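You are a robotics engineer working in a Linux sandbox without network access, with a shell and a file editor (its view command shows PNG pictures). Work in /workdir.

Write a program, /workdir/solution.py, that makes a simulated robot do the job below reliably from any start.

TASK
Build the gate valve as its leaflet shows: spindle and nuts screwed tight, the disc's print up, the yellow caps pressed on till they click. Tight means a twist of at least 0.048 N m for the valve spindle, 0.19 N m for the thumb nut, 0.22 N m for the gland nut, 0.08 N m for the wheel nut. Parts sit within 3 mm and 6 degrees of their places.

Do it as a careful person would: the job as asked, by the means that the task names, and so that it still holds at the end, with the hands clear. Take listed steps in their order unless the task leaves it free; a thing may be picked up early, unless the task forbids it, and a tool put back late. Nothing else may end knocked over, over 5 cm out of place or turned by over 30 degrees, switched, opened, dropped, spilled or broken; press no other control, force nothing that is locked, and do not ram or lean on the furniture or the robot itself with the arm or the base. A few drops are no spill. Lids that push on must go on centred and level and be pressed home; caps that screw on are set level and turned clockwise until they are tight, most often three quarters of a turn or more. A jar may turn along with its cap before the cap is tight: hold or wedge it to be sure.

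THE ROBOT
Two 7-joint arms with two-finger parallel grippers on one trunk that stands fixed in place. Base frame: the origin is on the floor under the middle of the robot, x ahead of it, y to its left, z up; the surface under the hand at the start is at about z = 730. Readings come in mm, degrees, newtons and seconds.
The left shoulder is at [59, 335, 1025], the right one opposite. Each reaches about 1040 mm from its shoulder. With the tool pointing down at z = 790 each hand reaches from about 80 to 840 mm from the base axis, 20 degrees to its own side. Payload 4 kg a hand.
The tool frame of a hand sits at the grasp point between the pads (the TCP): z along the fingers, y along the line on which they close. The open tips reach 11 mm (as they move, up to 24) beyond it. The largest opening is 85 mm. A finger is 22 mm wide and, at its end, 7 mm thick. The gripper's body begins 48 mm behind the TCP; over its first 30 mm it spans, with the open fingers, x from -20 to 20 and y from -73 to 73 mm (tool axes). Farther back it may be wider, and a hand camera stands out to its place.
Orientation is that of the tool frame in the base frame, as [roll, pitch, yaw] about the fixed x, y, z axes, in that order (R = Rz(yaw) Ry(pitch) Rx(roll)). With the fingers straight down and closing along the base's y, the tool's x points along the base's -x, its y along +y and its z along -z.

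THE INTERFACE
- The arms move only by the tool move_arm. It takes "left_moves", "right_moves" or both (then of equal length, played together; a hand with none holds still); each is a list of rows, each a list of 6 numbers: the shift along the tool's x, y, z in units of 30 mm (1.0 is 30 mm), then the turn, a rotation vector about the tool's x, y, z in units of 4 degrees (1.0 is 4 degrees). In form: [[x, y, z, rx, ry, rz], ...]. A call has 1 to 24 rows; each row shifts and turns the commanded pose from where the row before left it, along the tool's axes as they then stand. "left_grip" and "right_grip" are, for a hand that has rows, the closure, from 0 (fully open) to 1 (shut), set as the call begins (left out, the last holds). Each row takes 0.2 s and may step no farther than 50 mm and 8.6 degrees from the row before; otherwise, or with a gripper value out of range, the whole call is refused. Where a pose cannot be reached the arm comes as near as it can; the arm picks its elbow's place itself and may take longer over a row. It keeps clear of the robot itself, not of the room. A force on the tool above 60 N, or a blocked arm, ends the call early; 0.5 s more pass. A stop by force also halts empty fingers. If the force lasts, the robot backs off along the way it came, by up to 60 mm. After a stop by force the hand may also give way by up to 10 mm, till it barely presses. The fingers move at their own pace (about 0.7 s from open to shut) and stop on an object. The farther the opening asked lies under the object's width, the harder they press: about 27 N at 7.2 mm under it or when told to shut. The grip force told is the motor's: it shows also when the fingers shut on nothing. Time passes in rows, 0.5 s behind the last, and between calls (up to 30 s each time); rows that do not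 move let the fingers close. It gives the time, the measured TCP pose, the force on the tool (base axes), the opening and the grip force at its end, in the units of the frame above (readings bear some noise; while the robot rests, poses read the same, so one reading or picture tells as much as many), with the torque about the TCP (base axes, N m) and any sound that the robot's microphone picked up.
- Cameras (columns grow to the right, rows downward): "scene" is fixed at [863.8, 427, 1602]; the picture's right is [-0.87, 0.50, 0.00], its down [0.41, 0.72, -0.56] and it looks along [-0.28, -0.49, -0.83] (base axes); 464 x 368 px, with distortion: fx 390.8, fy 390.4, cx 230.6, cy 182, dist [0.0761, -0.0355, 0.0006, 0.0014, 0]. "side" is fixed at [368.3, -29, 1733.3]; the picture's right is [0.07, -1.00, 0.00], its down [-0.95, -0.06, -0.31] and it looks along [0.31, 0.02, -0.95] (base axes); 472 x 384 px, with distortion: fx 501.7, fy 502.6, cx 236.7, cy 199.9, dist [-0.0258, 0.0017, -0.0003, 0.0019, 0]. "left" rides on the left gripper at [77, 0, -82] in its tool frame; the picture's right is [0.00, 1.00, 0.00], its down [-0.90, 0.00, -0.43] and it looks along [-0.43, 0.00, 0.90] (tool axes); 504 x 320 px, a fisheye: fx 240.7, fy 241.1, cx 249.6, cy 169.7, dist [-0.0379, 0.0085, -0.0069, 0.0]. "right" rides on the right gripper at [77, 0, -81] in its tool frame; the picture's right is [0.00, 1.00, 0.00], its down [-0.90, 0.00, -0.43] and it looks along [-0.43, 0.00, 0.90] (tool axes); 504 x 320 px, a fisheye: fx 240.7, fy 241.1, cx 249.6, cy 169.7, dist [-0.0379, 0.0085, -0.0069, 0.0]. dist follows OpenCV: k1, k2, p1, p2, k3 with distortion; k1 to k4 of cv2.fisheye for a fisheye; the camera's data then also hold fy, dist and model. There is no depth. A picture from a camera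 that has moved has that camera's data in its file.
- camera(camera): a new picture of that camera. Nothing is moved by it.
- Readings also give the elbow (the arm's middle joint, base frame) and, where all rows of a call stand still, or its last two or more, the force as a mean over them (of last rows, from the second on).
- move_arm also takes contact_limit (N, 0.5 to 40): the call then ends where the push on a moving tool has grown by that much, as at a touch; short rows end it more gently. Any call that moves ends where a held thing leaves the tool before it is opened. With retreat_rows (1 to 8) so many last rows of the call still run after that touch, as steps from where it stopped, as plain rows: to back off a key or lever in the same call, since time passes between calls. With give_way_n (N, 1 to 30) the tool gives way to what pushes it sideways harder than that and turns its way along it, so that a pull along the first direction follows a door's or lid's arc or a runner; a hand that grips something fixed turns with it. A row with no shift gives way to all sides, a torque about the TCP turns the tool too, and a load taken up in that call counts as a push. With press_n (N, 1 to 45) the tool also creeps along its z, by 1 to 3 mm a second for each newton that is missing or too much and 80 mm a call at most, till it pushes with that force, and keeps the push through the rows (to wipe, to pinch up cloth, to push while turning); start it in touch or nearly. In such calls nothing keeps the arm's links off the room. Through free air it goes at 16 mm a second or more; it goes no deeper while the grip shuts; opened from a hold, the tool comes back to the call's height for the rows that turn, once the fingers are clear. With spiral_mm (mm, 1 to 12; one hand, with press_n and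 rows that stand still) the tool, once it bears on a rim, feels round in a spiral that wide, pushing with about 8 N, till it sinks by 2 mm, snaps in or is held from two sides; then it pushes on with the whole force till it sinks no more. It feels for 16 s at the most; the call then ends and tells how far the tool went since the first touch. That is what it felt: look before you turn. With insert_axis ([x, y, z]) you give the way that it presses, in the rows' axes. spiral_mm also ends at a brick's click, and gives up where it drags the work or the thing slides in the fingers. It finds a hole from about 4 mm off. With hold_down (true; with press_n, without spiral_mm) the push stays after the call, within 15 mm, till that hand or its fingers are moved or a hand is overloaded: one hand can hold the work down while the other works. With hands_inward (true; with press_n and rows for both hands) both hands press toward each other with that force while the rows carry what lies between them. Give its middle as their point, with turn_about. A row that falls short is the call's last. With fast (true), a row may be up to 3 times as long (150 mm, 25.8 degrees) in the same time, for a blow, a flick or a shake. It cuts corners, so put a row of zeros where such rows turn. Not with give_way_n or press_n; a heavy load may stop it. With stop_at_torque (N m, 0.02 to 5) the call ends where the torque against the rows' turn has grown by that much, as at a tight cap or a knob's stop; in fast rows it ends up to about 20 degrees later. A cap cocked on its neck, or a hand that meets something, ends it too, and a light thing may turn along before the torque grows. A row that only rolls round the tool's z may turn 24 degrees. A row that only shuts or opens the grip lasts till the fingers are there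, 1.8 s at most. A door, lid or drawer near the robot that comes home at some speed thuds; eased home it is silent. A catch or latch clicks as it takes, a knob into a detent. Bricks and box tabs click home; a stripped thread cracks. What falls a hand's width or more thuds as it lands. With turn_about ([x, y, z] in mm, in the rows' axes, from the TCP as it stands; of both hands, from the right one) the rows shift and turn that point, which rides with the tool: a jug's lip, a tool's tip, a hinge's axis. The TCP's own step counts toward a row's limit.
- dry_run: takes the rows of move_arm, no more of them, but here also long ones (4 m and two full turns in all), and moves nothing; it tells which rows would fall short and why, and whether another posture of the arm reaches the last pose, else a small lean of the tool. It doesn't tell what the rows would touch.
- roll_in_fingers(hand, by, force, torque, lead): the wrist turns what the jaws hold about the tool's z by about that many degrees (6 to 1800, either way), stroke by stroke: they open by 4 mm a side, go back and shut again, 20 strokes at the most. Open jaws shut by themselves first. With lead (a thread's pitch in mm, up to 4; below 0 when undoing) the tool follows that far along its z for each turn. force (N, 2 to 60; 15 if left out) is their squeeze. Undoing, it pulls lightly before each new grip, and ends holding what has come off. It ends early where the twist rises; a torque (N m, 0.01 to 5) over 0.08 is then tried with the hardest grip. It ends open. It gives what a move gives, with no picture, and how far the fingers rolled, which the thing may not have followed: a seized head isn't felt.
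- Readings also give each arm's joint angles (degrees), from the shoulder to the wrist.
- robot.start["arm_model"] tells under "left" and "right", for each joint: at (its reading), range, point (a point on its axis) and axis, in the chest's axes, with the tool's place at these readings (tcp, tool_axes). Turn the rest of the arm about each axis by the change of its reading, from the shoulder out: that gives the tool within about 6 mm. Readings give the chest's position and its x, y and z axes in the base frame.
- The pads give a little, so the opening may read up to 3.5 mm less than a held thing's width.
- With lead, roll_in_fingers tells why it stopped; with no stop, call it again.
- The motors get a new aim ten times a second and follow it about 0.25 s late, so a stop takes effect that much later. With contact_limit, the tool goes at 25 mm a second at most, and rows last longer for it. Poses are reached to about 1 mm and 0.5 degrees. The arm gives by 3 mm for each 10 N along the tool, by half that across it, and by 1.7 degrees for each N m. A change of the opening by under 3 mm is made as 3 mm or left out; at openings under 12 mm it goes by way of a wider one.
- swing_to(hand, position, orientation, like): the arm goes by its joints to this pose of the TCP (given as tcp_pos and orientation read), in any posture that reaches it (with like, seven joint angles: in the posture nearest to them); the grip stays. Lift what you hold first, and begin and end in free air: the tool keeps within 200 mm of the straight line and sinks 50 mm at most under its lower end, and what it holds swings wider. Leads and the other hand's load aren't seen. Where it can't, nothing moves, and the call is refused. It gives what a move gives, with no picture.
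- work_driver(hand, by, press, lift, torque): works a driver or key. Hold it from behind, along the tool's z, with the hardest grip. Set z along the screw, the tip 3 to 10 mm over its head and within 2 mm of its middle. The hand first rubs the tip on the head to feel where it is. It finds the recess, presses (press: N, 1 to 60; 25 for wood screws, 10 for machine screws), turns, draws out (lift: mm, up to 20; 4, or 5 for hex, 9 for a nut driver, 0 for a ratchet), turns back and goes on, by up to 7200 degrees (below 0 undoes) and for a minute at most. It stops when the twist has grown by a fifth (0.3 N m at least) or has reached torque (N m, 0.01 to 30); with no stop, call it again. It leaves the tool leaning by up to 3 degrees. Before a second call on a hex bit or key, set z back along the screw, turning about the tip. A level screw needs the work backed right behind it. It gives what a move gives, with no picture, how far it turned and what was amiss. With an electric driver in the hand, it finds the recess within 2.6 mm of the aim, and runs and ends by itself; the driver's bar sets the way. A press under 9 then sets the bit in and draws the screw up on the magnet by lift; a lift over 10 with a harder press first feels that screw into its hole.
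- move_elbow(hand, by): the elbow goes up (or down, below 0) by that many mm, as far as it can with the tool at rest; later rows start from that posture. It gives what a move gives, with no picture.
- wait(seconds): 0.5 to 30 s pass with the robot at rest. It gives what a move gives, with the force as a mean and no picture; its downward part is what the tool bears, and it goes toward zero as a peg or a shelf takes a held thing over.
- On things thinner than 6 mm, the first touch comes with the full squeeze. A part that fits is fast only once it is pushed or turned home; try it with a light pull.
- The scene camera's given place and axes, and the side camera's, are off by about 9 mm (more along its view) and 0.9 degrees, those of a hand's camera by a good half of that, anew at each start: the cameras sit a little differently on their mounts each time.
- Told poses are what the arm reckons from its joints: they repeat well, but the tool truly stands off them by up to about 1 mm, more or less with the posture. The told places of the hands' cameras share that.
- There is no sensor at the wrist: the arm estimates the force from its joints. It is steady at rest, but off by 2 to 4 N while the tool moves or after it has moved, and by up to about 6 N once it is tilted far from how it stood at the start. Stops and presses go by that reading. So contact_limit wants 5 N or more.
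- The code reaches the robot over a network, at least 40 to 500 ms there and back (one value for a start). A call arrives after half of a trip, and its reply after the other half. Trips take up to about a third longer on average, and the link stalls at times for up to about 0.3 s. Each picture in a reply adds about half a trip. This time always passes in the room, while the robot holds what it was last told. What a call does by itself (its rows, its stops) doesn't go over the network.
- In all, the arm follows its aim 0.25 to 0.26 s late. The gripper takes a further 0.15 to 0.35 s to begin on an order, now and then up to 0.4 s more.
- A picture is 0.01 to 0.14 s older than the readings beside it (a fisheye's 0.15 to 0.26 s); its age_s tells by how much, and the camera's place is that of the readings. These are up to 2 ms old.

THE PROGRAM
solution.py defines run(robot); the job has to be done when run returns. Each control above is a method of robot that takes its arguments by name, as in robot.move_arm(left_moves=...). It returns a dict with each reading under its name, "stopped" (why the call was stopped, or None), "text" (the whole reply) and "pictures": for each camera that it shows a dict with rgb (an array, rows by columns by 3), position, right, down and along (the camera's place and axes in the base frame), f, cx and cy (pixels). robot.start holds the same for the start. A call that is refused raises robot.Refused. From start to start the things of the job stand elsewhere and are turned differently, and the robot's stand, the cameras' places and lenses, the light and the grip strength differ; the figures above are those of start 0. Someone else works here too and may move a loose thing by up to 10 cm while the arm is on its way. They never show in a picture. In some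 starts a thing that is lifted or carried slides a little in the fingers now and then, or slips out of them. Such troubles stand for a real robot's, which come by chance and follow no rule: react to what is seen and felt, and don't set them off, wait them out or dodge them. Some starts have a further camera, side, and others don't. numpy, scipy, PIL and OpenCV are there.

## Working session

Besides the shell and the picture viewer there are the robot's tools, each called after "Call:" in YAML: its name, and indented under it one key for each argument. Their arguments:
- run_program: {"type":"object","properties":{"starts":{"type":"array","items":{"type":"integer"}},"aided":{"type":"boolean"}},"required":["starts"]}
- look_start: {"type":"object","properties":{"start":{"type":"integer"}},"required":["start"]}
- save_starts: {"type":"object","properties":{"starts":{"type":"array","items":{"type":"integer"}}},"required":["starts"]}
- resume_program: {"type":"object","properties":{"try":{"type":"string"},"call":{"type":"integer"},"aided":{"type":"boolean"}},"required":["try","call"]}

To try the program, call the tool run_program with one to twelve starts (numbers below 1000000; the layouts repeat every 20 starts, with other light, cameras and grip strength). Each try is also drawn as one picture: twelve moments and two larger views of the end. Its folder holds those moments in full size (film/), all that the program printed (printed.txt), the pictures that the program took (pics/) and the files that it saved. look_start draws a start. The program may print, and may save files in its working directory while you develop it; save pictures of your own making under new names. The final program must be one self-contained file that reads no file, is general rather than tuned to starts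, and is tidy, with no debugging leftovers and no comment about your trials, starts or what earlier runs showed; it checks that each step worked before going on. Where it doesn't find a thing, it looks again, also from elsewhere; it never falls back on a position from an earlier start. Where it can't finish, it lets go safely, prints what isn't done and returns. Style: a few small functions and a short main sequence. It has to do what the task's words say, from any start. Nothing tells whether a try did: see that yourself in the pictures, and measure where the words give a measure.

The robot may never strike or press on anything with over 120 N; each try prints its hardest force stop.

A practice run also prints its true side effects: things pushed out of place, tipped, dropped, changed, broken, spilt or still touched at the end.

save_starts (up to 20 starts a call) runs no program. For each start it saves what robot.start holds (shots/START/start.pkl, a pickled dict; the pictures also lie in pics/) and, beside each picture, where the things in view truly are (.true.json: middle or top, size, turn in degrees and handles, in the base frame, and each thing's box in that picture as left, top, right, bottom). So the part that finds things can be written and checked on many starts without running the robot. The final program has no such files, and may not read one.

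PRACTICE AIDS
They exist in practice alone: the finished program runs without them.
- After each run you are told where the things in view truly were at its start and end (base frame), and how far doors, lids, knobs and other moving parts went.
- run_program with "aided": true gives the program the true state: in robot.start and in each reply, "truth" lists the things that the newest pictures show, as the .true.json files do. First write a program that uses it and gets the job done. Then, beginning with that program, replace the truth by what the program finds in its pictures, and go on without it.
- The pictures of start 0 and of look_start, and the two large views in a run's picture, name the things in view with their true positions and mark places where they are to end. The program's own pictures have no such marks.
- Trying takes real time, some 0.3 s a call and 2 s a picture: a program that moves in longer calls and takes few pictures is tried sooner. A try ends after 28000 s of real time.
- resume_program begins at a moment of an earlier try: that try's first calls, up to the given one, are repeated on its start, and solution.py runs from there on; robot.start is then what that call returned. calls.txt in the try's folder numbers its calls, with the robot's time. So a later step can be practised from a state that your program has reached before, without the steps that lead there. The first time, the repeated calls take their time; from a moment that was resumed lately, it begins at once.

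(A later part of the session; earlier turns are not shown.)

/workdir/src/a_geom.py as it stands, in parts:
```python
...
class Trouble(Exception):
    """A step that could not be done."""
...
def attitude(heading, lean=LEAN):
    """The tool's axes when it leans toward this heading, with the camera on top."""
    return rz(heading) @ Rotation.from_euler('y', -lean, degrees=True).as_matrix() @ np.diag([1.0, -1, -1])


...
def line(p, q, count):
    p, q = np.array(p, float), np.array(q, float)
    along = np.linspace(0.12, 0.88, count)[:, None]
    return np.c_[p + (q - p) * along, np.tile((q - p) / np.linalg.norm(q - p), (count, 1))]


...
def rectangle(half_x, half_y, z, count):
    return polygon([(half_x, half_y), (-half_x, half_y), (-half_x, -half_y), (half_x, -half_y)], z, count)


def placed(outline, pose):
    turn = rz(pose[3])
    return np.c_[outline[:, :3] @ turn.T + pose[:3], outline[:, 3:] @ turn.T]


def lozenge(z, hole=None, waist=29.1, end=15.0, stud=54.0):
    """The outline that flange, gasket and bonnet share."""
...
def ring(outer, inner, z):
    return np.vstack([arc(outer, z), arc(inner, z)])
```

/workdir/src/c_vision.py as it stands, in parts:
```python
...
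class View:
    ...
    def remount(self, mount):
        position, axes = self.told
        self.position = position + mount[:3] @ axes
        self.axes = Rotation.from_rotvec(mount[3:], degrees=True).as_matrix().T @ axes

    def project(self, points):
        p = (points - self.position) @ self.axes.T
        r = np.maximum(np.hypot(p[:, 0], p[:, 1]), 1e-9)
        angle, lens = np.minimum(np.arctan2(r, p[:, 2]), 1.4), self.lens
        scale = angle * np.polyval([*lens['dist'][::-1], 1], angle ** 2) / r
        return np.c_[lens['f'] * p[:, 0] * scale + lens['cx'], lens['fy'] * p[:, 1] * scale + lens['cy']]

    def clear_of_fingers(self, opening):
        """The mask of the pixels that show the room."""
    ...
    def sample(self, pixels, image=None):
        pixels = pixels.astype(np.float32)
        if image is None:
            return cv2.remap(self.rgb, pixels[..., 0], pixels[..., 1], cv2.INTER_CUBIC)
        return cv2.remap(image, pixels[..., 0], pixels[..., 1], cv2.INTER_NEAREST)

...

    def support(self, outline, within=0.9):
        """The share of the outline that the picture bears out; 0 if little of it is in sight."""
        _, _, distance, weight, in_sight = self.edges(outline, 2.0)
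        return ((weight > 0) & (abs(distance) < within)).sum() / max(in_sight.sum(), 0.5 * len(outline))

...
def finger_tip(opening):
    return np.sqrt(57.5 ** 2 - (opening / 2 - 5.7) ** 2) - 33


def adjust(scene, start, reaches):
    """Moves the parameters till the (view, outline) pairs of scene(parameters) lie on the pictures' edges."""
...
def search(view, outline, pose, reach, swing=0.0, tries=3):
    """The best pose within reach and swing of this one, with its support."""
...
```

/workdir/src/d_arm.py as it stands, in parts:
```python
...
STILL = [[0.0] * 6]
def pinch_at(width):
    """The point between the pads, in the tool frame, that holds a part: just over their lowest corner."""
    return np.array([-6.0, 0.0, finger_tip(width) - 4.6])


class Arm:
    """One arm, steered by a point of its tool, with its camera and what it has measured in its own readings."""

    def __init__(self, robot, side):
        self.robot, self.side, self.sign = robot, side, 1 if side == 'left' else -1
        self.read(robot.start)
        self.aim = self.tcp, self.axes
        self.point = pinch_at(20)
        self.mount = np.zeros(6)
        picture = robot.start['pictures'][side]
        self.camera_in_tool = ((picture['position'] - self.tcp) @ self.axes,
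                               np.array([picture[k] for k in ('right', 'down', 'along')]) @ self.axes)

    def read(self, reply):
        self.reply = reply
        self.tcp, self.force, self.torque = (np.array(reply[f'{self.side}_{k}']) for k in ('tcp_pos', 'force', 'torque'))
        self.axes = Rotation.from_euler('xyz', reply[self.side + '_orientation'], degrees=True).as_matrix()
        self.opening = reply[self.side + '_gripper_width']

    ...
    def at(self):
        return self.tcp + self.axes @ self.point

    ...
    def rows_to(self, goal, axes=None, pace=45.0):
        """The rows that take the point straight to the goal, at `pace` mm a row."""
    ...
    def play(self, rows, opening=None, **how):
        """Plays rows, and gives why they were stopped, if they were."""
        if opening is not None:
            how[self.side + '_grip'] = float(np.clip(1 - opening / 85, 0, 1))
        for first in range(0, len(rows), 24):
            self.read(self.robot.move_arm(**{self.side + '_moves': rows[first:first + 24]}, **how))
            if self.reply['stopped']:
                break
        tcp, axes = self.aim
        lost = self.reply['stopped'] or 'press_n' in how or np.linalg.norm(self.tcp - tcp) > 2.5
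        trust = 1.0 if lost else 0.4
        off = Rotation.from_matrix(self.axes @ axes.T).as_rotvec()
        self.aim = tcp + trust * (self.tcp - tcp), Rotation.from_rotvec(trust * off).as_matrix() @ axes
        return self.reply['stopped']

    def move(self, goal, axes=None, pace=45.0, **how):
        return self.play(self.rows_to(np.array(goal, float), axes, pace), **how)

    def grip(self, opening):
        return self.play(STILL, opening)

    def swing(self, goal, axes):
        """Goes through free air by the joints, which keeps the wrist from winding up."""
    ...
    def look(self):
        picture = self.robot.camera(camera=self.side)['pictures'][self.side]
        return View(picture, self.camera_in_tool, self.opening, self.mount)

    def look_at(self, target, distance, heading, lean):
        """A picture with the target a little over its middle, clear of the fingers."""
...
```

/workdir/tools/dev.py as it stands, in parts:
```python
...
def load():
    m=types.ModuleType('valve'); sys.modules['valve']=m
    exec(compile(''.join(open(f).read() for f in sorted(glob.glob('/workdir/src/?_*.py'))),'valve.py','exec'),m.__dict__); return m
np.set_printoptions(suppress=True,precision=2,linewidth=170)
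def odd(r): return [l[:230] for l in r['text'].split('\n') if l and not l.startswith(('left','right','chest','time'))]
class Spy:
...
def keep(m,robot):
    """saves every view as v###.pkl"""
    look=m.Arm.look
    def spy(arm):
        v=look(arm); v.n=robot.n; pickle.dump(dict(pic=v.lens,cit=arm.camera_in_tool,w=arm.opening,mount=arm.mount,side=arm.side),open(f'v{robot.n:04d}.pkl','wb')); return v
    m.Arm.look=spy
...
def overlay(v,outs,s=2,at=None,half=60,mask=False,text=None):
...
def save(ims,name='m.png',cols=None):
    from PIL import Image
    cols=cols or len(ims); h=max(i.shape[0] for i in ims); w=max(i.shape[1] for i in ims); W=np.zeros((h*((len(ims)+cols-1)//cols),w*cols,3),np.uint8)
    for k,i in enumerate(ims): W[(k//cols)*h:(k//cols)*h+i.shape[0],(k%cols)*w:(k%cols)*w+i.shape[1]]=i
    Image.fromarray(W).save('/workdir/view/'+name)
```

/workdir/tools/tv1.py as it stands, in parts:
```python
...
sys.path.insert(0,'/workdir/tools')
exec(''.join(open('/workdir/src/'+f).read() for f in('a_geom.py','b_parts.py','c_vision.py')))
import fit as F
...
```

View /workdir/view/m.png

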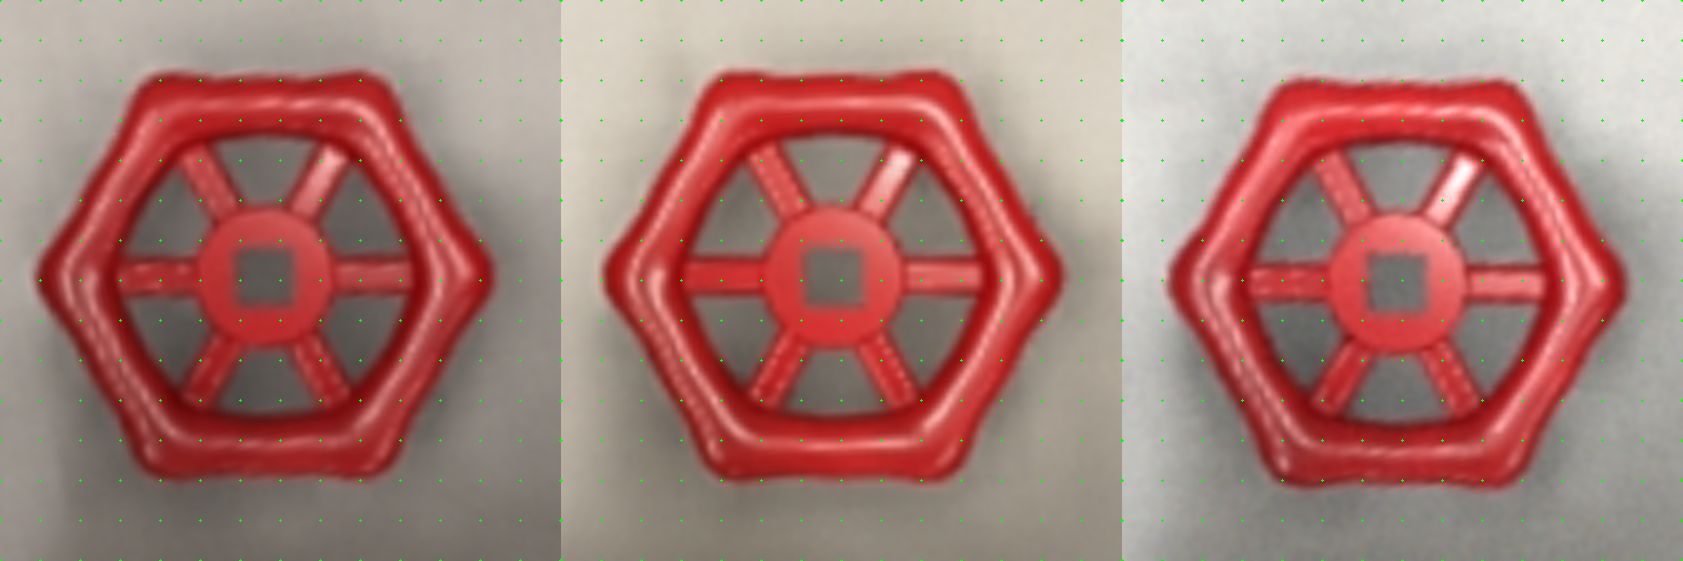

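```bash
cd /workdir/src && cat > b_parts.py <<'E'
# ---------------------------------------------------------------- the kit

@dataclass(eq=False)
class Part:
    """Heights count from the part's foot."""
    name: str
    outline: np.ndarray                       # its edges as seen from above
    width: float                              # between the pads
    height: float
    grip: float                               # the height at which it is held
    slot: tuple = None                        # its place on its tray: x, y and the height of its foot
    swing: float = 0.0                        # half the turn after which it looks the same; 0 if round
    pose: np.ndarray = None                   # where it was last seen; None once it is on the valve


def wheel_outline():
    sixth = np.vstack([line((25.2, -11, 4.5), (25.2, 11, 4.5), 8),
                       line((2.1, 9, 4.5), (2.1, 17, 4.5), 3), line((-2.1, 9, 4.5), (-2.1, 17, 4.5), 3)])
    return np.vstack([placed(sixth, (0, 0, 0, yaw)) for yaw in range(0, 360, 60)])


def make_kit():
    """The parts of the left and of the right side."""
    left = [
        Part('wedge', ring(9.1, 6, 74), 18.5, 74, 66, (81.5, 55, -0.5)),
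        Part('spindle', arc(3, 118), 10, 118, 84, (85, -5, 0)),
        Part('gasket', np.vstack([lozenge(3, 4.4), arc(20.4, 3)]), 58, 3, 1.5, (-75, 0, 9), 90),
        Part('thrust washer', ring(10.9, 5.6, 3), 22, 3, 1.5, (85, -58, 8)),
        *[Part(f'packing ring {k}', ring(9, 5.8, 6), 18, 6, 3.5, (8, y, 6)) for k, y in ((1, -54), (2, 0), (3, 54))],
        Part('bonnet', np.vstack([lozenge(8, 4.4), ring(12.5, 9.6, 65)]), 26.5, 65, 58, swing=90)]
    right = [
        *[Part(f'washer {k}', ring(8.8, 4.5, 2), 17.6, 2, 1.2, (x, 54, 8)) for k, x in ((1, 30), (2, 85))],
        *[Part(f'thumb nut {k}', ring(12.2, 4.1, 14), 25, 14, 10, (x, 0, 0)) for k, x in ((1, 30), (2, 85))],
        *[Part(f'cap {k}', np.vstack([arc(7.5, 12), arc(4.1, 15)]), 15, 15, 9, (x, -54, 0)) for k, x in ((1, 30), (2, 85))],
        Part('gland', ring(11.2, 5.3, 13), 22.5, 13, 12, (-25, 54, 0)),
        Part('gland nut', ring(16.4, 6, 21), 33, 21, 14, (-80, 30, 0)),
        Part('disc', ring(13.8, 3.4, 2), 28, 2, 1.2, (-25, 0, 8)),
        Part('wheel nut', arc(9.7, 12), 20, 12, 9, (-25, -54, 0)),
        Part('handwheel', wheel_outline(), 51, 9, 8, swing=30)]
    return left, right


BODY = np.vstack([lozenge(76, waist=29.4, end=15.3, stud=54.4), rectangle(20.5, 10, 76, 6), rectangle(50.2, 130.8, 5, 14)])
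TRAY_RIMS = {'left': rectangle(124.7, 84.7, 0, 18), 'right': rectangle(109.7, 79.7, 0, 18)}


E
cat > e_find.py <<'E'
# ---------------------------------------------------------------- finding things

def tray_outline(arm):
    flat = [p for p in arm.parts if p.slot and p.height < 30 and (p.pose is not None or arm.tray is None)]
    return np.vstack([TRAY_RIMS[arm.side]] + [placed(p.outline, (*p.slot, 0)) for p in flat])


def on_tray(arm, part):
    return arm.tray + [*rz(arm.tray[3]) @ part.slot, 0]


def survey(arm):
    """Finds this side's tray and the valve, and from several views of both the camera's error on its mount."""
    side, rim = arm.sign, tray_outline(arm)
    for shift in (0, 40, -40):
        views = [arm.look_at((660 + shift, side * 265, TRAY_TOP), 330 + shift, shift / 2, 30)]
        tray = search(views[0], rim, (660, side * 265, TRAY_TOP, 0), 150, 60)[0]
        views += [arm.look_at(tray, 240, side * 60, 25), arm.look_at(tray, 240, -side * 70, 35),
                  arm.look_at((740 + shift / 2, -20, TABLE + 40), 260, -side * 25, 30)]
        valve = search(views[-1], BODY, (740, -20, TABLE, 0), 80, 15)[0]
        views.append(arm.look_at(valve + [0, 0, 76, 0], 170, -side * 75, 45))

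        def poses(x):
            return tray + [x[7], x[8], x[6], x[9]], valve + [x[10], x[11], x[6], x[12]]

        def scene(x):
            both = np.vstack([placed(outline, pose) for outline, pose in zip((rim, BODY), poses(x))])
            for view in views:
                view.remount(x[:6])
            return [(view, both) for view in views]

        best = adjust(scene, np.r_[arm.mount, np.zeros(7)], (12, 8, 5, 3, 2, 1.5, 1.5))
        if min(view.support(outline, least=40) for view, outline in scene(best)) > 0.5:
            arm.mount, (arm.tray, arm.valve) = best[:6], poses(best)
            for part in arm.parts:
                part.pose = on_tray(arm, part) if part.slot else None
            return
    raise Trouble(f'the {arm.side} camera did not find its tray and the valve')


E
python3 - <<'E'
import re
s=open('c_vision.py').read()
s=s.replace('''    def support(self, outline, within=0.9):''','''    def support(self, outline, least=None):''').replace('''(abs(distance) < within)).sum() / max(in_sight.sum(), 0.5 * len(outline))''','''(abs(distance) < 0.9)).sum() / max(in_sight.sum(), least or len(outline) / 2)''')
open('c_vision.py','w').write(s)
s=open('d_arm.py').read()
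s=s.replace('def __init__(self, robot, side):','def __init__(self, robot, side, parts):').replace('''        self.mount = np.zeros(6)
''','''        self.parts, self.mount, self.tray, self.valve = parts, np.zeros(6), None, None
''')
open('d_arm.py','w').write(s)
E
cat >> /workdir/tools/dev.py <<'E'
def checkpoint(robot,arms,name):
    rs=[a.robot for a in arms]
    for a in arms: a.robot=None; a.reply={k:v for k,v in a.reply.items() if k!='pictures'}
    pickle.dump((robot.n,arms),open(f'ck_{name}.pkl','wb'))
    for a,r in zip(arms,rs): a.robot=r
    print(f'== {name}: call {robot.n} t{robot.t:.0f}')
def restore(robot,path):
    n,arms=pickle.load(open('/workdir/runs/'+path,'rb')); robot.n=n
    for a in arms: a.robot=robot
    return arms
def truth(robot,*names):
    r=robot.camera(camera='scene'); print('   truth',[(t['name'],t['centre'],t['yaw'],t['tilt']) for t in r.get('truth',[]) if t['name'] in names and abs(t['centre'][0]-740)<40 and abs(t['centre'][1]+20)<90])
def st(A,tag):
    print(f"{tag} #{A.robot.n} t{A.robot.t:.0f} at{A.at} F{A.force} T{A.torque} w{A.opening}",*odd(A.reply))
E
cat > /workdir/tools/ex.py <<'E'
"""exploration helpers"""
import dev; m=dev.load(); globals().update({k:v for k,v in m.__dict__.items() if not k.startswith('__')})
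from dev import st
import pickle
def P(A,name): return [p for p in A.parts if p.name==name][0]
def V(A,y,z,x=0): return A.valve[:3]+rz(A.valve[3])@[x,y,z-730]
def take(A,p,turn,extra=14,see=True,high=950):
    A.point=pinch_at(p.width); hd=turn
    if abs(A.opening-p.width-extra)>3: A.grip(p.width+extra)
    A.swing([*p.pose[:2],high],attitude(hd)); A.move(p.pose[:3]+UP*(p.height+16)); A.play(STILL); v=A.look()
    if see: q,s=search(v,p.outline,p.pose,6,8 if p.swing else 0); print(p.name,'seen',(q-p.pose),round(s,2),'#',v.n); p.pose=q
    A.move(p.pose[:3]+UP*(p.grip+6),pace=10); A.move(p.pose[:3]+UP*p.grip,pace=3,contact_limit=8); a=A.at; A.grip(0)
    print('  grip err',a-p.pose[:3]-UP*p.grip,'w',A.opening,'F',A.force)
    A.point=(p.pose[:3]+UP*p.grip-A.tcp)@A.axes; A.twist=A.heading-p.pose[3]
    A.move(A.at+UP*14,pace=4); return A.move([*A.at[:2],high+p.grip])
def held(A,p,fix=True):
    v=A.look(); at=v.tcp+v.tool_axes@A.point; pose=np.r_[at-UP*p.grip,A.heading-A.twist]
    q,s=search(v,p.outline,pose,4,5 if p.swing else 0); new=(q[:3]+UP*p.grip-v.tcp)@v.tool_axes
    print('  held',p.name,'shift',new-A.point,'y',new[1].round(2),'yaw',(q-pose)[3].round(2),round(s,2),'#',v.n)
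    if fix: A.point=new; A.twist-=(q-pose)[3]
    return v
def down(A,xy,z,pace=1,lim=6,tag='down'):
    r=A.move([*xy[:2],z],pace=pace,contact_limit=lim); print(f'  {tag} #{A.robot.n} err',A.at[:2]-xy[:2],'z',A.at[2].round(1),'F',A.force,*dev.odd(A.reply)); return r
def spiral(A,mm=3,n=8,rows=4):
    t=A.robot.t; a=A.at; A.play(STILL*rows,press_n=n,spiral_mm=mm,insert_axis=(-UP@A.aim[1]).tolist()); print(f'  spiral #{A.robot.n} dt{A.robot.t-t:.0f} moved',A.at-a,'z',A.at[2].round(1),'F',A.force,*dev.odd(A.reply))
def stroke(A,c,h0,h1,lean,wopen,dz=0,w=0,**kw):
    t=A.robot.t; A.play(STILL*5+A.rows_to(c-UP*dz,attitude(h1,lean)),w,**kw); T,F,w1,o,h=A.torque,A.force,A.opening,dev.odd(A.reply),A.heading; e=A.at-c; q=A.reply[A.side+'_joint angles']
    A.grip(wopen); dT=T-A.torque; dF=F-A.force
    A.move(c-UP*dz,attitude(h0,lean))
    print(f'  stroke #{A.robot.n} dt{A.robot.t-t:.0f} h{h:.0f} e{e.round(1)} w{w1} dT{dT} ax {-dT@attitude(h,lean)[:,2]:.3f} dF{dF.round(1)}',*o)
E
cat > /workdir/solution.py <<'E'
import sys; sys.path.insert(0,'/workdir/tools')
from ex import *
def run(robot):
    robot=dev.Spy(robot); dev.keep(m,robot)
    arms=L,R=[Arm(robot,s,p) for s,p in zip(('left','right'),make_kit())]
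    for A in arms: A.grip(50); A.swing([520,A.sign*340,1000],attitude(0))
    for A in (R,L):
        survey(A); print(A.mount,A.tray,A.valve)
        p=A.parts[-1]; g=(600,40 if A.sign>0 else -110,730,0); v=A.look_at(g,280,-A.sign*20,25); p.pose,s=search(v,p.outline,g,100,p.swing); print(p.pose,s)
        if A is R: A.swing([520,A.sign*340,1000],attitude(0))
    dev.checkpoint(robot,arms,'survey')
    p=P(L,'wedge'); take(L,p,p.pose[3]-27,high=900)
    L.swing(V(L,0,950),attitude(-27)); L.move(V(L,0,812+66)); held(L,p)
    c=V(L,0,0,-2.3); L.move([*c[:2],809+66]); down(L,c,796+66); down(L,V(L,0,0,-.5),751+66,2)
    L.grip(32); L.move(V(L,0,845)); v=L.look(); print('wedge',search(v,p.outline,np.r_[V(L,0,750),0],5),v.n); L.move(V(L,0,930))
    dev.checkpoint(robot,arms,'wedge')
    w=search(v,p.outline,np.r_[V(L,0,750),0],5)[0]
    p=P(L,'spindle'); take(L,p,p.pose[3]-27,see=False,high=910)
    L.swing(V(L,0,970),attitude(-27)); L.move([*w[:2],828+84]); held(L,p,False); down(L,w,812+84)
    dev.checkpoint(robot,arms,'spin0')
    c=L.at; c[:2]=V(L,0,0)[:2]
    for k in range(19):
        dz=.55 if k<15 else 0
        stroke(L,c,25,-80,38,20,dz); c=c-UP*dz
        if k in (6,13,15,18): dev.truth(robot,'valve spindle','gate wedge')
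    dev.checkpoint(robot,arms,'spin1')
E
```

```text
(no output)
```

Call:
run_program:
  starts: [0]
  aided: true

```text
start 0: the program ran to its end; ended at 342 s after 136 calls; force stops 1, the hardest at 70 N; side effects: none; picture: runs/014_start0/film.png
truly, at the start (base frame, mm): gate wedge middle [735.0, 276.0, 785.0], turned -96.0 degrees; thrust washer middle [724.0, 163.0, 757.0], turned -96.0 degrees; bonnet gasket middle [571.0, 238.0, 758.0], turned -96.0 degrees; valve bonnet middle [621.0, 33.0, 762.0], turned -76.0 degrees; bonnet washer middle [744.0, -276.0, 757.0], turned -110.0 degrees; bonnet washer middle [692.0, -257.0, 757.0], turned -110.0 degrees; packing ring middle [660.0, 283.0, 757.0], turned -96.0 degrees; packing ring middle [654.0, 229.0, 757.0], turned -96.0 degrees; packing ring middle [648.0, 176.0, 757.0], turned -96.0 degrees; packing gland middle [640.0, -238.0, 754.0], turned -110.0 degrees; spare handwheel middle [611.0, -122.0, 734.0], turned -49.0 degrees; wheel disc middle [622.0, -288.0, 757.0], turned -110.0 degrees; valve spindle middle [730.0, 216.0, 807.0], turned -96.0 degrees; thumb nut middle [725.0, -326.0, 755.0], turned -110.0 degrees; stud cap middle [706.0, -377.0, 755.0], turned -110.0 degrees; thumb nut middle [673.0, -307.0, 755.0], turned -110.0 degrees
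truly, at the end (base frame, mm): gate wedge middle [740.0, -20.0, 787.0], turned -92.0 degrees; thrust washer middle [724.0, 163.0, 757.0], turned -96.0 degrees; bonnet gasket middle [571.0, 238.0, 758.0], turned -96.0 degrees; valve bonnet middle [603.0, 46.0, 762.0], turned -81.0 degrees; bonnet washer middle [744.0, -276.0, 757.0], turned -110.0 degrees; bonnet washer middle [692.0, -257.0, 757.0], turned -110.0 degrees; packing ring middle [660.0, 283.0, 757.0], turned -96.0 degrees; packing ring middle [654.0, 229.0, 757.0], turned -96.0 degrees; packing ring middle [648.0, 176.0, 757.0], turned -96.0 degrees; packing gland middle [640.0, -238.0, 754.0], turned -110.0 degrees; spare handwheel middle [611.0, -122.0, 734.0], turned -49.0 degrees; wheel disc middle [622.0, -288.0, 757.0], turned -110.0 degrees; valve spindle middle [741.0, -22.0, 865.0], turned -92.0 degrees; thumb nut middle [725.0, -326.0, 755.0], turned -110.0 degrees; stud cap middle [706.0, -377.0, 755.0], turned -110.0 degrees; thumb nut middle [673.0, -307.0, 755.0], turned -110.0 degrees
 1, the hardest at 70 N
  stroke #90 dt10 h-80 e[-0.3  0.2 -1.2] w10.0 dT[-0.07  0.07  0.03] ax 0.073 dF[-0.4  0.1 -0.2] stops so far: 1, the hardest at 70 N
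  stroke #93 dt10 h-80 e[ 0.2  0.2 -0.3] w10.0 dT[0.11 0.17 0.02] ax 0.107 dF[-1.  -0.3 -0.3] stops so far: 1, the hardest at 70 N
  stroke #96 dt10 h-80 e[ 0.2 -0.3 -1.4] w10.0 dT[ 0.01  0.02 -0.01] ax 0.003 dF[-0.3  0.8  0. ] stops so far: 1, the hardest at 70 N
   truth [('gate wedge', [740.0, -20.0, 787.0], -90.0, 1), ('valve spindle', [742.0, -20.0, 869.0], -48.0, 1)]
  stroke #100 dt10 h-80 e[ 0.5 -0.1 -0.6] w10.0 dT[ 0.12 -0.04  0.14] ax 0.073 dF[-1.1  0.1  0. ] stops so far: 1, the hardest at 70 N
  stroke #103 dt10 h-80 e[-0.5  0.4 -1.1] w10.0 dT[0.11 0.08 0.02] ax 0.052 dF[-0.6  0.3  0. ] stops so far: 1, the hardest at 70 N
  stroke #106 dt10 h-80 e[ 0.  -0.8 -1.4] w10.0 dT[ 0.13  0.15 -0.11] ax -0.009 dF[ 0.9 -0.8  0. ] stops so far: 1, the hardest at 70 N
  stroke #109 dt10 h-80 e[ 0.6  1.1 -1.2] w10.0 dT[ 0.06  0.09 -0.04] ax 0.017 dF[ 0.2  0.4 -0.2] stops so far: 1, the hardest at 70 N
  stroke #112 dt10 h-80 e[ 0.   0.8 -0.9] w9.6 dT[ 0.    0.09 -0.02] ax 0.039 dF[-0.2 -0.3  0.4] stops so far: 1, the hardest at 70 N
  stroke #115 dt10 h-80 e[ 0.3 -0.  -1.3] w10.0 dT[ 0.11 -0.05  0.02] ax -0.026 dF[-2.1  0.7  0.2] stops so far: 1, the hardest at 70 N
  stroke #118 dt10 h-80 e[ 0.2  0.4 -0.9] w10.0 dT[ 0.09  0.14 -0.03] ax 0.051 dF[-0.6  0.6 -0.1] stops so far: 1, the hardest at 70 N
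   truth [('gate wedge', [740.0, -20.0, 787.0], -91.0, 0), ('valve spindle', [741.0, -20.0, 865.0], -52.0, 0)]
  stroke #122 dt10 h-80 e[ 0.3  0.2 -0.1] w9.6 dT[ 0.22  0.11 -0.07] ax -0.012 dF[-0.6 -0.8  2.1] stops so far: 1, the hardest at 70 N
  stroke #125 dt10 h-80 e[0.4 0.6 0.1] w9.6 dT[0.03 0.07 0.03] ax 0.063 dF[-0.7  0.4  0.1] stops so far: 1, the hardest at 70 N
   truth [('gate wedge', [740.0, -20.0, 787.0], -92.0, 1), ('valve spindle', [741.0, -20.0, 865.0], -92.0, 1)]
  stroke #129 dt12 h-80 e[ 0.4 -0.1 -0.1] w9.6 dT[ 0.09 -0.16 -0.07] ax -0.162 dF[-0.8 -0.2  2.6] stops so far: 1, the hardest at 70 N
  stroke #132 dt10 h-80 e[ 0.6  0.3 -0.2] w9.6 dT[-0.03  0.05  0.1 ] ax 0.112 dF[-0.1  0.8 -2.7] stops so far: 1, the hardest at 70 N
  stroke #135 dt10 h-80 e[ 0.3  0.1 -0.4] w9.6 dT[ 0.18 -0.04  0.08] ax 0.020 dF[-0.9 -0.9 -3.9] stops so far: 1, the hardest at 70 N
   truth [('gate wedge', [740.0, -20.0, 787.0], -92.0, 1), ('valve spindle', [741.0, -22.0, 865.0], -92.0, 1)]
== spin1: call 136 t342
```

```bash
cd /workdir; sed -i "s/if l and not l.startswith(('left','right','chest','time'))/if l and not l.startswith(('left','right','chest','time','force stops','stops so far'))/" tools/dev.py; head -24 runs/014_start0/printed.txt | cut -c1-260; grep -v "left 1 {}" runs/014_start0/log.txt | sed -n '/^4[0-9] /,/^8[0-9] /p' | cut -c1-330 | sed 's/ o [^F]*F/ F/; s/ T [^w]*w/ w/; s/ move_arm//; s/stops so far.*//' | grep -i -B2 -A2 -E "stop|touch|force" | head -30
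```

```text
[ 0.53  4.31  2.35 -0.31  0.17 -0.01] [ 644.38 -297.51  749.92  -20.25] [739.43 -20.63 731.92   0.05]
[690.7  -36.58 730.     0.05] 0.30985915492957744
[ 0.63 -4.32  0.38 -0.25 -0.4  -0.25] [646.25 231.32 750.08  -6.28] [740.8  -19.45 732.08  -0.07]
[603.82  46.46 730.     9.2 ] 0.9463087248322147
== survey: call 41 t96
wedge seen [0.19 0.21 0.   0.  ] 0.93 # 46
  grip err [0.28 0.02 0.33] w 18.5 F [-0.7  1.2  3.8]
  held wedge shift [0.58 0.09 0.45] y 0.13 yaw 0.0 0.88 # 54
  down #56 err [0.49 0.3 ] z 861.9 F [-2.5  2.3  0.6] stops so far: 1, the hardest at 70 N
  down #57 err [-0.57 -0.78] z 818.0 F [-2.4  2.7  4.6] stops so far: 1, the hardest at 70 N
wedge (array([739.39, -18.82, 752.08,   0.  ]), np.float64(0.8888888888888888)) 60
== wedge: call 61 t132
  grip err [ 0.05 -0.1   0.03] w 10.0 F [-0.9  1.   4.1]
  held spindle shift [-3.97 -1.99 -3.12] y -2.1 yaw 0.0 0.78 # 74
  down #75 err [-0.02 -0.51] z 900.6 F [-1.1  1.3  6.8] stops so far: 1, the hardest at 70 N
== spin0: call 75 t155
  stroke #78 dt9 h-80 e[-0.4  0.6 -0.6] w10.0 dT[0.14 0.07 0.11] ax 0.114 dF[-1.7 -0.5  5.1] stops so far: 1, the hardest at 70 N
  stroke #81 dt10 h-80 e[ 0.1 -0.5 -1.8] w10.0 dT[ 0.02 -0.13  0.05] ax -0.042 dF[-1.5 -0.9 -4.5] stops so far: 1, the hardest at 70 N
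  stroke #84 dt10 h-80 e[ 0.4  0.3 -0.2] w10.0 dT[ 0.12  0.   -0.01] ax -0.020 dF[-0.1 -0.1  0.1] stops so far: 1, the hardest at 70 N
  stroke #87 dt10 h-80 e[ 0.4  0.3 -1.6] w10.0 dT[-0.09 -0.03 -0.02] ax -0.024 dF[-0.9  0.8 -1. ] stops so far: 1, the hardest at 70 N
  stroke #90 dt10 h-80 e[-0.3  0.2 -1.2] w10.0 dT[-0.07  0.07  0.03] ax 0.073 dF[-0.4  0.1 -0.2] stops so far: 1, the hardest at 70 N
  stroke #93 dt10 h-80 e[ 0.2  0.2 -0.3] w10.0 dT[0.11 0.17 0.02] ax 0.107 dF[-1.  -0.3 -0.3] stops so far: 1, the hardest at 70 N
  stroke #96 dt10 h-80 e[ 0.2 -0.3 -1.4] w10.0 dT[ 0.01  0.02 -0.01] ax 0.003 dF[-0.3  0.8  0. ] stops so far: 1, the hardest at 70 N
   truth [('gate wedge', [740.0, -20.0, 787.0], -90.0, 1), ('valve spindle', [742.0, -20.0, 869.0], -48.0, 1)]
```

```bash
cd /workdir; grep -n "70 N" runs/014_start0/log.txt | head -2 | cut -c1-600; sed -n '1,22p' runs/014_start0/log.txt | cut -c1-150 | sed 's/ o [^F]*F/ F/; s/ T [^w]*w/ w/; s/ move_arm//'| grep -v -E "camera|right 1 \{\}"; cd tools; python3 - <<'E'
import dev,glob; m=dev.load()
fs=sorted(glob.glob('/workdir/runs/014_start0/v*.pkl'))
dev.save([dev.overlay(dev.view(m,f),[],1,text=f[-8:-4]) for f in fs[:12]],'m.png',4)
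E
```

```text
20:20 t53.0 swing_to right 0 {} p 711.8 -74.5 844.3 o 179.0 -35.0 58.3 F 1.0 -2.1 0.8 T 0.28 0.28 0.28 w 54.0 g 0.0 q -10 57 -41 79 17 27 37 stops so far: 1, the hardest at 70 N stopped (right hand): the force on the tool passed its limit at 70 N (the readings are from after the stop); the commanded pose is now the measured one
21:21 t54.0 move_arm right 1 {} p 709.8 -74.6 846.0 o 179.0 -35.1 58.6 F 2.4 -2.0 -0.5 T 0.14 0.21 0.08 w 57.4 g 1.3 q -10 57 -41 79 17 27 37 stops so far: 1, the hardest at 70 N
1 t1.3 left 1 {'left_grip': 0.41} p 429.8 164.8 1086.5 F 0.0 0.2 -0.1 w 50.3 g 0.1 q -10 18 -47 83 14 84
2 t9.0 swing_to left 0 {} p 512.8 339.7 1019.1 F -1.9 1.2 2.7 w 50.3 g 0.0 q -9 1 -7 124 -3 17 5
3 t10.6 right 1 {'right_grip': 0.41} p 485.5 -243.8 1056.0 F -0.2 -0.3 0.5 w 50.3 g 0.1 q -29 31 -68 82 29
4 t18.4 swing_to right 0 {} p 512.8 -340.2 1019.8 F -1.2 -3.3 -1.1 w 50.3 g 0.1 q -10 1 -8 124 -4 17 5
5 t20.8 swing_to right 0 {} p 557.9 -265.1 964.3 F -1.5 -3.5 1.0 w 50.3 g 0.0 q 9 15 -2 115 16 22 -24
8 t27.4 swing_to right 0 {} p 616.0 -234.9 882.6 F -0.5 -2.0 0.5 w 50.3 g 0.2 q 53 51 57 86 -22 53 -60
11 t36.7 swing_to right 0 {} p 620.3 -382.8 868.0 F -1.7 -0.8 0.9 w 50.3 g 0.0 q -51 59 -55 82 12 52 78
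14 t42.8 swing_to right 0 {} p 661.9 -56.3 917.7 F -2.0 -3.3 0.0 w 50.3 g 0.0 q 26 36 3 89 -6 25 5
17 t48.3 swing_to right 0 {} p 724.6 -94.9 845.6 F -0.2 -0.8 0.8 w 50.3 g 0.0 q -21 71 -57 68 14 41 67
20 t53.0 swing_to right 0 {} p 711.8 -74.5 844.3 F 1.0 -2.1 0.8 w 54.0 g 0.0 q -10 57 -41 79 17 27 37 stops so far
```

View /workdir/view/m.png

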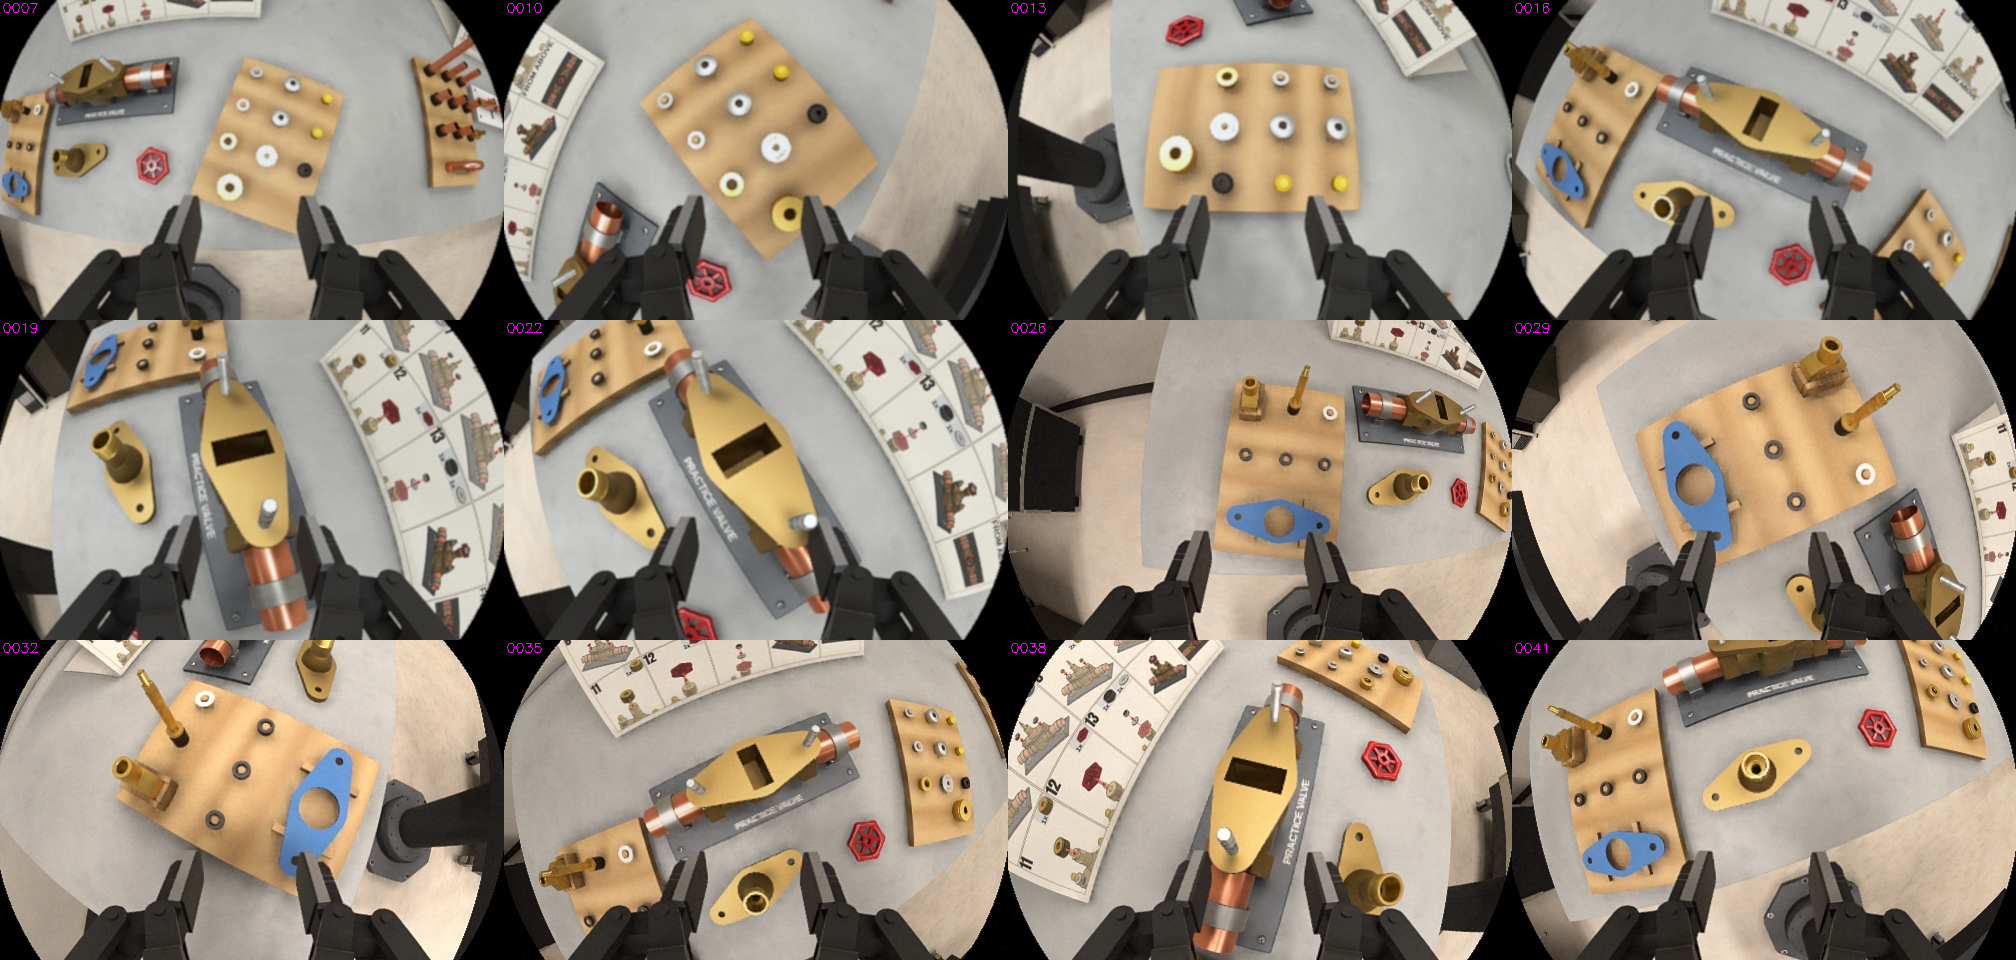

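```bash
cd /workdir/tools; cat > tv5.py <<'E'
from ex import *
import glob
def pads(v,w):
    t=finger_tip(w); o=np.vstack([l for s in(1,-1) for l in(line((8,s*w/2,t),(-10,s*w/2,t),8),line((-11,s*w/2,t-2),(-11,s*w/2,t-20),8))])
    return np.c_[o[:,:3]@v.tool_axes.T+v.tcp,o[:,3:]@v.tool_axes.T]
class A: pass
for d,s in(('013_start8',8),('013_start3',3),('013_start19',19),('014_start0',0)):
    fs=sorted(glob.glob(f'/workdir/runs/{d}/v*.pkl'))
    for side,parts in zip(('left','right'),make_kit()):
        f=[x for x in fs if pickle.load(open(x,'rb'))['side']==side]
        views=[dev.view(m,x,np.zeros(6)) for x in f[:4]]; w=pickle.load(open(f[0],'rb'))['w']
        a=A(); a.parts=parts; a.side=side; a.tray=None; sg=1 if side=='left' else -1; rim=tray_outline(a)
        tray=search(views[0],rim,(660,sg*265,748,0),150,60)[0]; valve=search(views[3],BODY,(740,-20,730,0),80,15)[0]
        for zf in (1,0):
            def poses(x): return tray+[x[7],x[8],x[6]*zf,x[9]],valve+[x[10],x[11],x[6]*zf,x[12]]
            def scene(x):
                both=np.vstack([placed(o,p) for o,p in zip((rim,BODY),poses(x))])
                for v in views: v.remount(x[:6])
                return [(v,both) for v in views]
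            x=adjust(scene,np.zeros(13),(12,8,5,3,2,1.5,1.5)); sup=np.array([v.support(o,40) for v,o in scene(x)])
            for v in views: v.clear=v.clear*0+1
            def ps(y): return [(v,pads(v,w+y[1])+np.r_[v.tool_axes[:,1]*y[0],0,0,0]) for v in views]
            y=adjust(ps,[0,0],(5,3,2,1.5))
            for v in views: v.clear=v.clear_of_fingers(w)
            print(s,side,zf,x[:6],poses(x)[1],'tray',poses(x)[0][:2],'pad y,dw',y,sup)
E
python3 tv5.py
```

```text
8 left 1 [-0.59  5.32 -8.32  0.29  0.14  0.03] [739.91 -20.15 730.18  -0.18] tray [670.53 242.99] pad y,dw [-0.15  0.25] [0.82 0.89 0.87 0.85]
8 left 0 [-0.54  5.36 -8.1   0.3   0.14  0.01] [739.94 -20.16 730.    -0.17] tray [670.55 242.99] pad y,dw [-0.1  0.2] [0.82 0.88 0.87 0.89]
8 right 1 [ 3.65  0.21  0.37  0.53 -0.3  -0.35] [738.3  -18.98 722.72   0.13] tray [ 668.81 -281.77] pad y,dw [ 0.88 -1.99] [0.93 0.97 0.98 0.92]
8 right 0 [ 3.49 -0.14 -6.9   0.58 -0.18 -0.3 ] [738.49 -19.36 730.     0.12] tray [ 668.88 -282.43] pad y,dw [0.76 0.28] [0.92 0.97 0.97 0.93]
3 left 1 [ 3.01  0.97  0.36 -0.22  0.33  0.05] [739.57 -20.97 725.08  -0.21] tray [684.34 228.73] pad y,dw [ 1.2  -1.55] [0.82 0.94 0.9  0.83]
3 left 0 [ 3.1   0.58 -4.62 -0.22  0.26 -0.  ] [739.68 -20.81 730.    -0.18] tray [684.37 229.19] pad y,dw [1.07 0.11] [0.84 0.94 0.89 0.88]
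3 right 1 [ 1.54 -0.25  9.35 -0.11  0.2   0.24] [741.07 -19.63 727.61  -0.13] tray [ 700.99 -299.89] pad y,dw [ 0.79 -0.27] [0.92 0.97 0.96 0.91]
3 right 0 [ 1.5  -0.4   6.98 -0.1   0.24  0.25] [741.11 -19.71 730.    -0.13] tray [ 701.01 -300.12] pad y,dw [0.91 0.55] [0.93 0.97 0.95 0.92]
19 left 1 [ 1.5   2.28 -1.25 -0.3  -0.15 -0.38] [741.02 -21.06 732.19  -0.13] tray [678.72 269.74] pad y,dw [-0.02  1.28] [0.81 0.9  0.88 0.82]
19 left 0 [ 1.47  2.42  0.96 -0.31 -0.12 -0.37] [740.98 -21.15 730.    -0.14] tray [678.73 269.55] pad y,dw [0.04 0.54] [0.81 0.91 0.88 0.86]
19 right 1 [ 3.09  4.77  2.13  0.46 -0.13  0.06] [742.35 -19.66 730.44  -0.04] tray [ 659.99 -281.08] pad y,dw [1.03 0.23] [0.92 0.96 0.94 0.89]
19 right 0 [ 3.11  4.8   2.56  0.46 -0.14  0.06] [742.35 -19.64 730.    -0.  ] tray [ 659.99 -281.04] pad y,dw [1.03 0.07] [0.91 0.97 0.94 0.89]
0 left 1 [ 1.59 -4.93 -6.29 -0.26 -0.67 -0.38] [741.33 -19.21 738.69  -0.11] tray [646.31 231.97] pad y,dw [0.63 3.27] [0.81 0.89 0.89 0.91]
0 left 0 [ 1.36 -4.3   2.44 -0.27 -0.53 -0.31] [741.17 -19.5  730.    -0.13] tray [646.27 231.16] pad y,dw [0.74 0.41] [0.82 0.86 0.87 0.92]
0 right 1 [ 0.44  4.33  3.61 -0.32  0.17  0.01] [739.64 -20.63 730.56  -0.01] tray [ 644.4  -297.37] pad y,dw [0.12 0.8 ] [0.91 0.94 0.85 0.88]
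0 right 0 [ 0.43  4.19  4.05 -0.37  0.16  0.03] [739.63 -20.62 730.    -0.02] tray [ 644.39 -297.32] pad y,dw [0.08 0.67] [0.92 0.97 0.85 0.86]
```

```bash
cd /workdir/tools; cat > tv6.py <<'E'
from ex import *
ims=[]
def side(v,c,z0,z1,half,res):
    d=np.r_[c[:2]-v.position[:2],0]; d/=np.linalg.norm(d); u=np.array([d[1],-d[0],0])
    Z,U=np.meshgrid(np.arange(z1,z0,-res),np.arange(-half,half,res),indexing='ij')
    Pn=np.r_[c[:2],0]+U[...,None]*u+Z[...,None]*UP
    im=np.clip(v.sample(v.project(Pn.reshape(-1,3)).reshape(*Z.shape,2)),0,255).astype(np.uint8)
    for z in range(int(z0)//5*5+5,int(z1),5):
        for a in(-10,-5,0,5,10): cv2.circle(im,(int((a+half)/res),int((z1-z)/res)),1,(0,255,0) if z%10==0 else (0,0,255),-1)
    return im
for n,y,c in((19,54,(739.6,-20.6)),(22,54,(739.6,-20.6)),(38,-54,(740.8,-19.5)),(60,54,(740.8,-19.5)),(60,-54,(740.8,-19.5))):
    v=dev.view(m,f'/workdir/runs/014_start0/v{n:04d}.pkl'); ims.append(side(v,np.array([c[0],c[1]+y]),800,860,12,.1))
dev.save(ims)
E
python3 tv6.py
```

```text
(no output)
```

View /workdir/view/m.png

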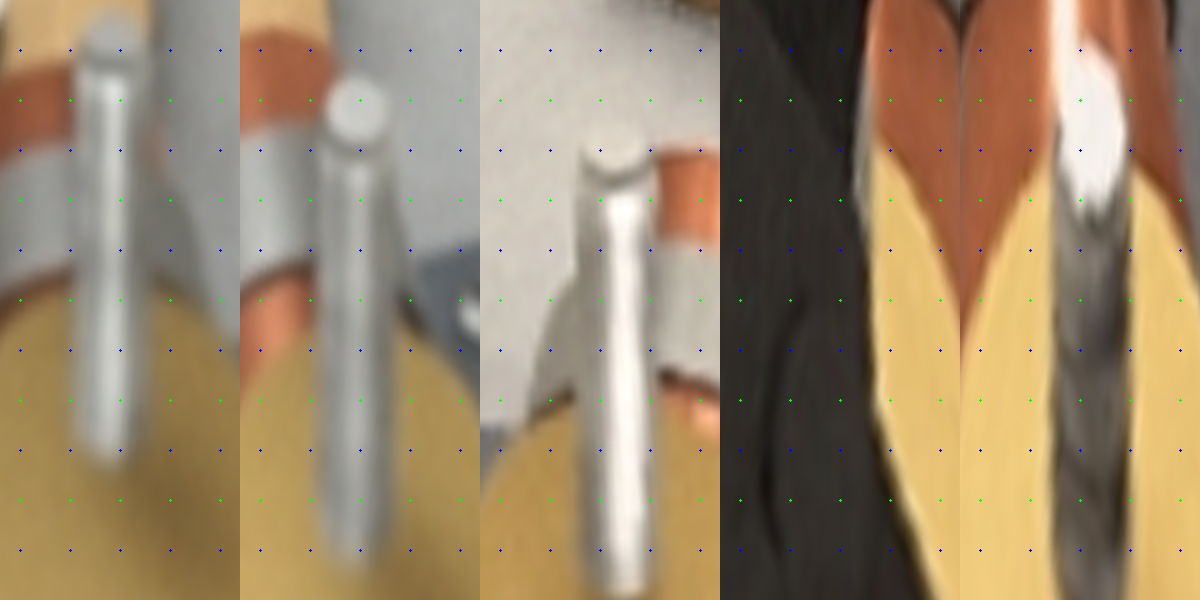

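```bash
cd /workdir/tools; cat > fk.py <<'E'
import pickle,numpy as np,re,sys
from scipy.spatial.transform import Rotation as Rot
AM=pickle.load(open('/workdir/shots/0/start.pkl','rb'))['arm_model']
def fk(side,q):
    a=AM[side]; p=np.array(a['tcp']); R=np.array(a['tool_axes']).T
    for i in range(6,-1,-1):
        r=Rot.from_rotvec(np.array(a['axis'][i])*(q[i]-a['at'][i]),degrees=True).as_matrix(); p=r@(p-a['point'][i])+a['point'][i]; R=r@R
    return p+[0,0,1025],R
def sag(log):
    last={}
    for l in open(log):
        g=re.match(r'(\d+) t(\S+) (\w+) (left|right) .* q((?: -?\d+){7})',l)
        if not g: continue
        q=np.array(g[5].split(),float); s=g[4]
        if g[3]=='swing_to' and s in last:
            Q=[fk(s,last[s]+(q-last[s])*t) for t in np.linspace(0,1,21)]; Pp=np.array([p+R@[-6,0,20] for p,R in Q]); Ln=np.linspace(Pp[0],Pp[-1],21)
            print(g[1],s,Pp[0].round(),Pp[-1].round(),'under',(Pp[:,2].min()-min(Pp[0,2],Pp[-1,2])).round(),'mid',(Pp-Ln)[10].round())
        last[s]=q
if __name__=='__main__': sag(sys.argv[1])
E
python3 fk.py ../runs/013_start19/log.txt | head -16; python3 fk.py ../runs/014_start0/log.txt | tail -4
```

```text
2 left [ 507.  221. 1015.] [ 522.  336. 1002.] under -19.0 mid [  3. -29. -25.]
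4 right [ 436. -163. 1106.] [ 522. -346. 1002.] under 0.0 mid [ 23.  28. -23.]
5 left [ 522.  336. 1002.] [563. 263. 941.] under 0.0 mid [1. 1. 1.]
8 left [563. 263. 941.] [650. 216. 848.] under -1.0 mid [ -2.  45. -32.]
11 left [650. 216. 848.] [651. 343. 839.] under -145.0 mid [ -81.   11. -150.]
14 left [651. 343. 839.] [666.  10. 902.] under -34.0 mid [  3.  -0. -62.]
17 left [666.  10. 902.] [533.  65. 884.] under 0.0 mid [ 1. -4.  0.]
20 left [533.  65. 884.] [732.  45. 830.] under -36.0 mid [-40. -48. -58.]
24 left [726.  43. 830.] [771. 311. 924.] under 0.0 mid [  3. -23. -19.]
30 left [772. 315. 920.] [761. 250. 921.] under 0.0 mid [ 1. -0. -0.]
36 left [761. 252. 920.] [603. 285. 919.] under -39.0 mid [-14. -60. -38.]
42 left [606. 276. 916.] [757. 198. 928.] under -41.0 mid [-12. -49. -46.]
48 left [751. 205. 919.] [681. 217. 927.] under 0.0 mid [ 1. -1.  1.]
54 left [679. 209. 928.] [644.  79. 919.] under -2.0 mid [ 2.  0. -5.]
59 left [644.  79. 919.] [521. 339. 998.] under 0.0 mid [19. 16. 12.]
60 right [ 522. -346. 1002.] [ 566. -260.  945.] under 0.0 mid [ 2. -1.  1.]
43 left [528.  59. 883.] [733. 285. 897.] under -13.0 mid [  3. -30. -20.]
52 left [736. 276. 971.] [744. -17. 948.] under -8.0 mid [ 17.  12. -16.]
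63 left [736. -30. 940.] [727. 215. 911.] under -6.0 mid [ 12.  13. -18.]
72 left [728. 213. 992.] [743. -22. 981.] under -11.0 mid [ 12.  11. -16.]
```

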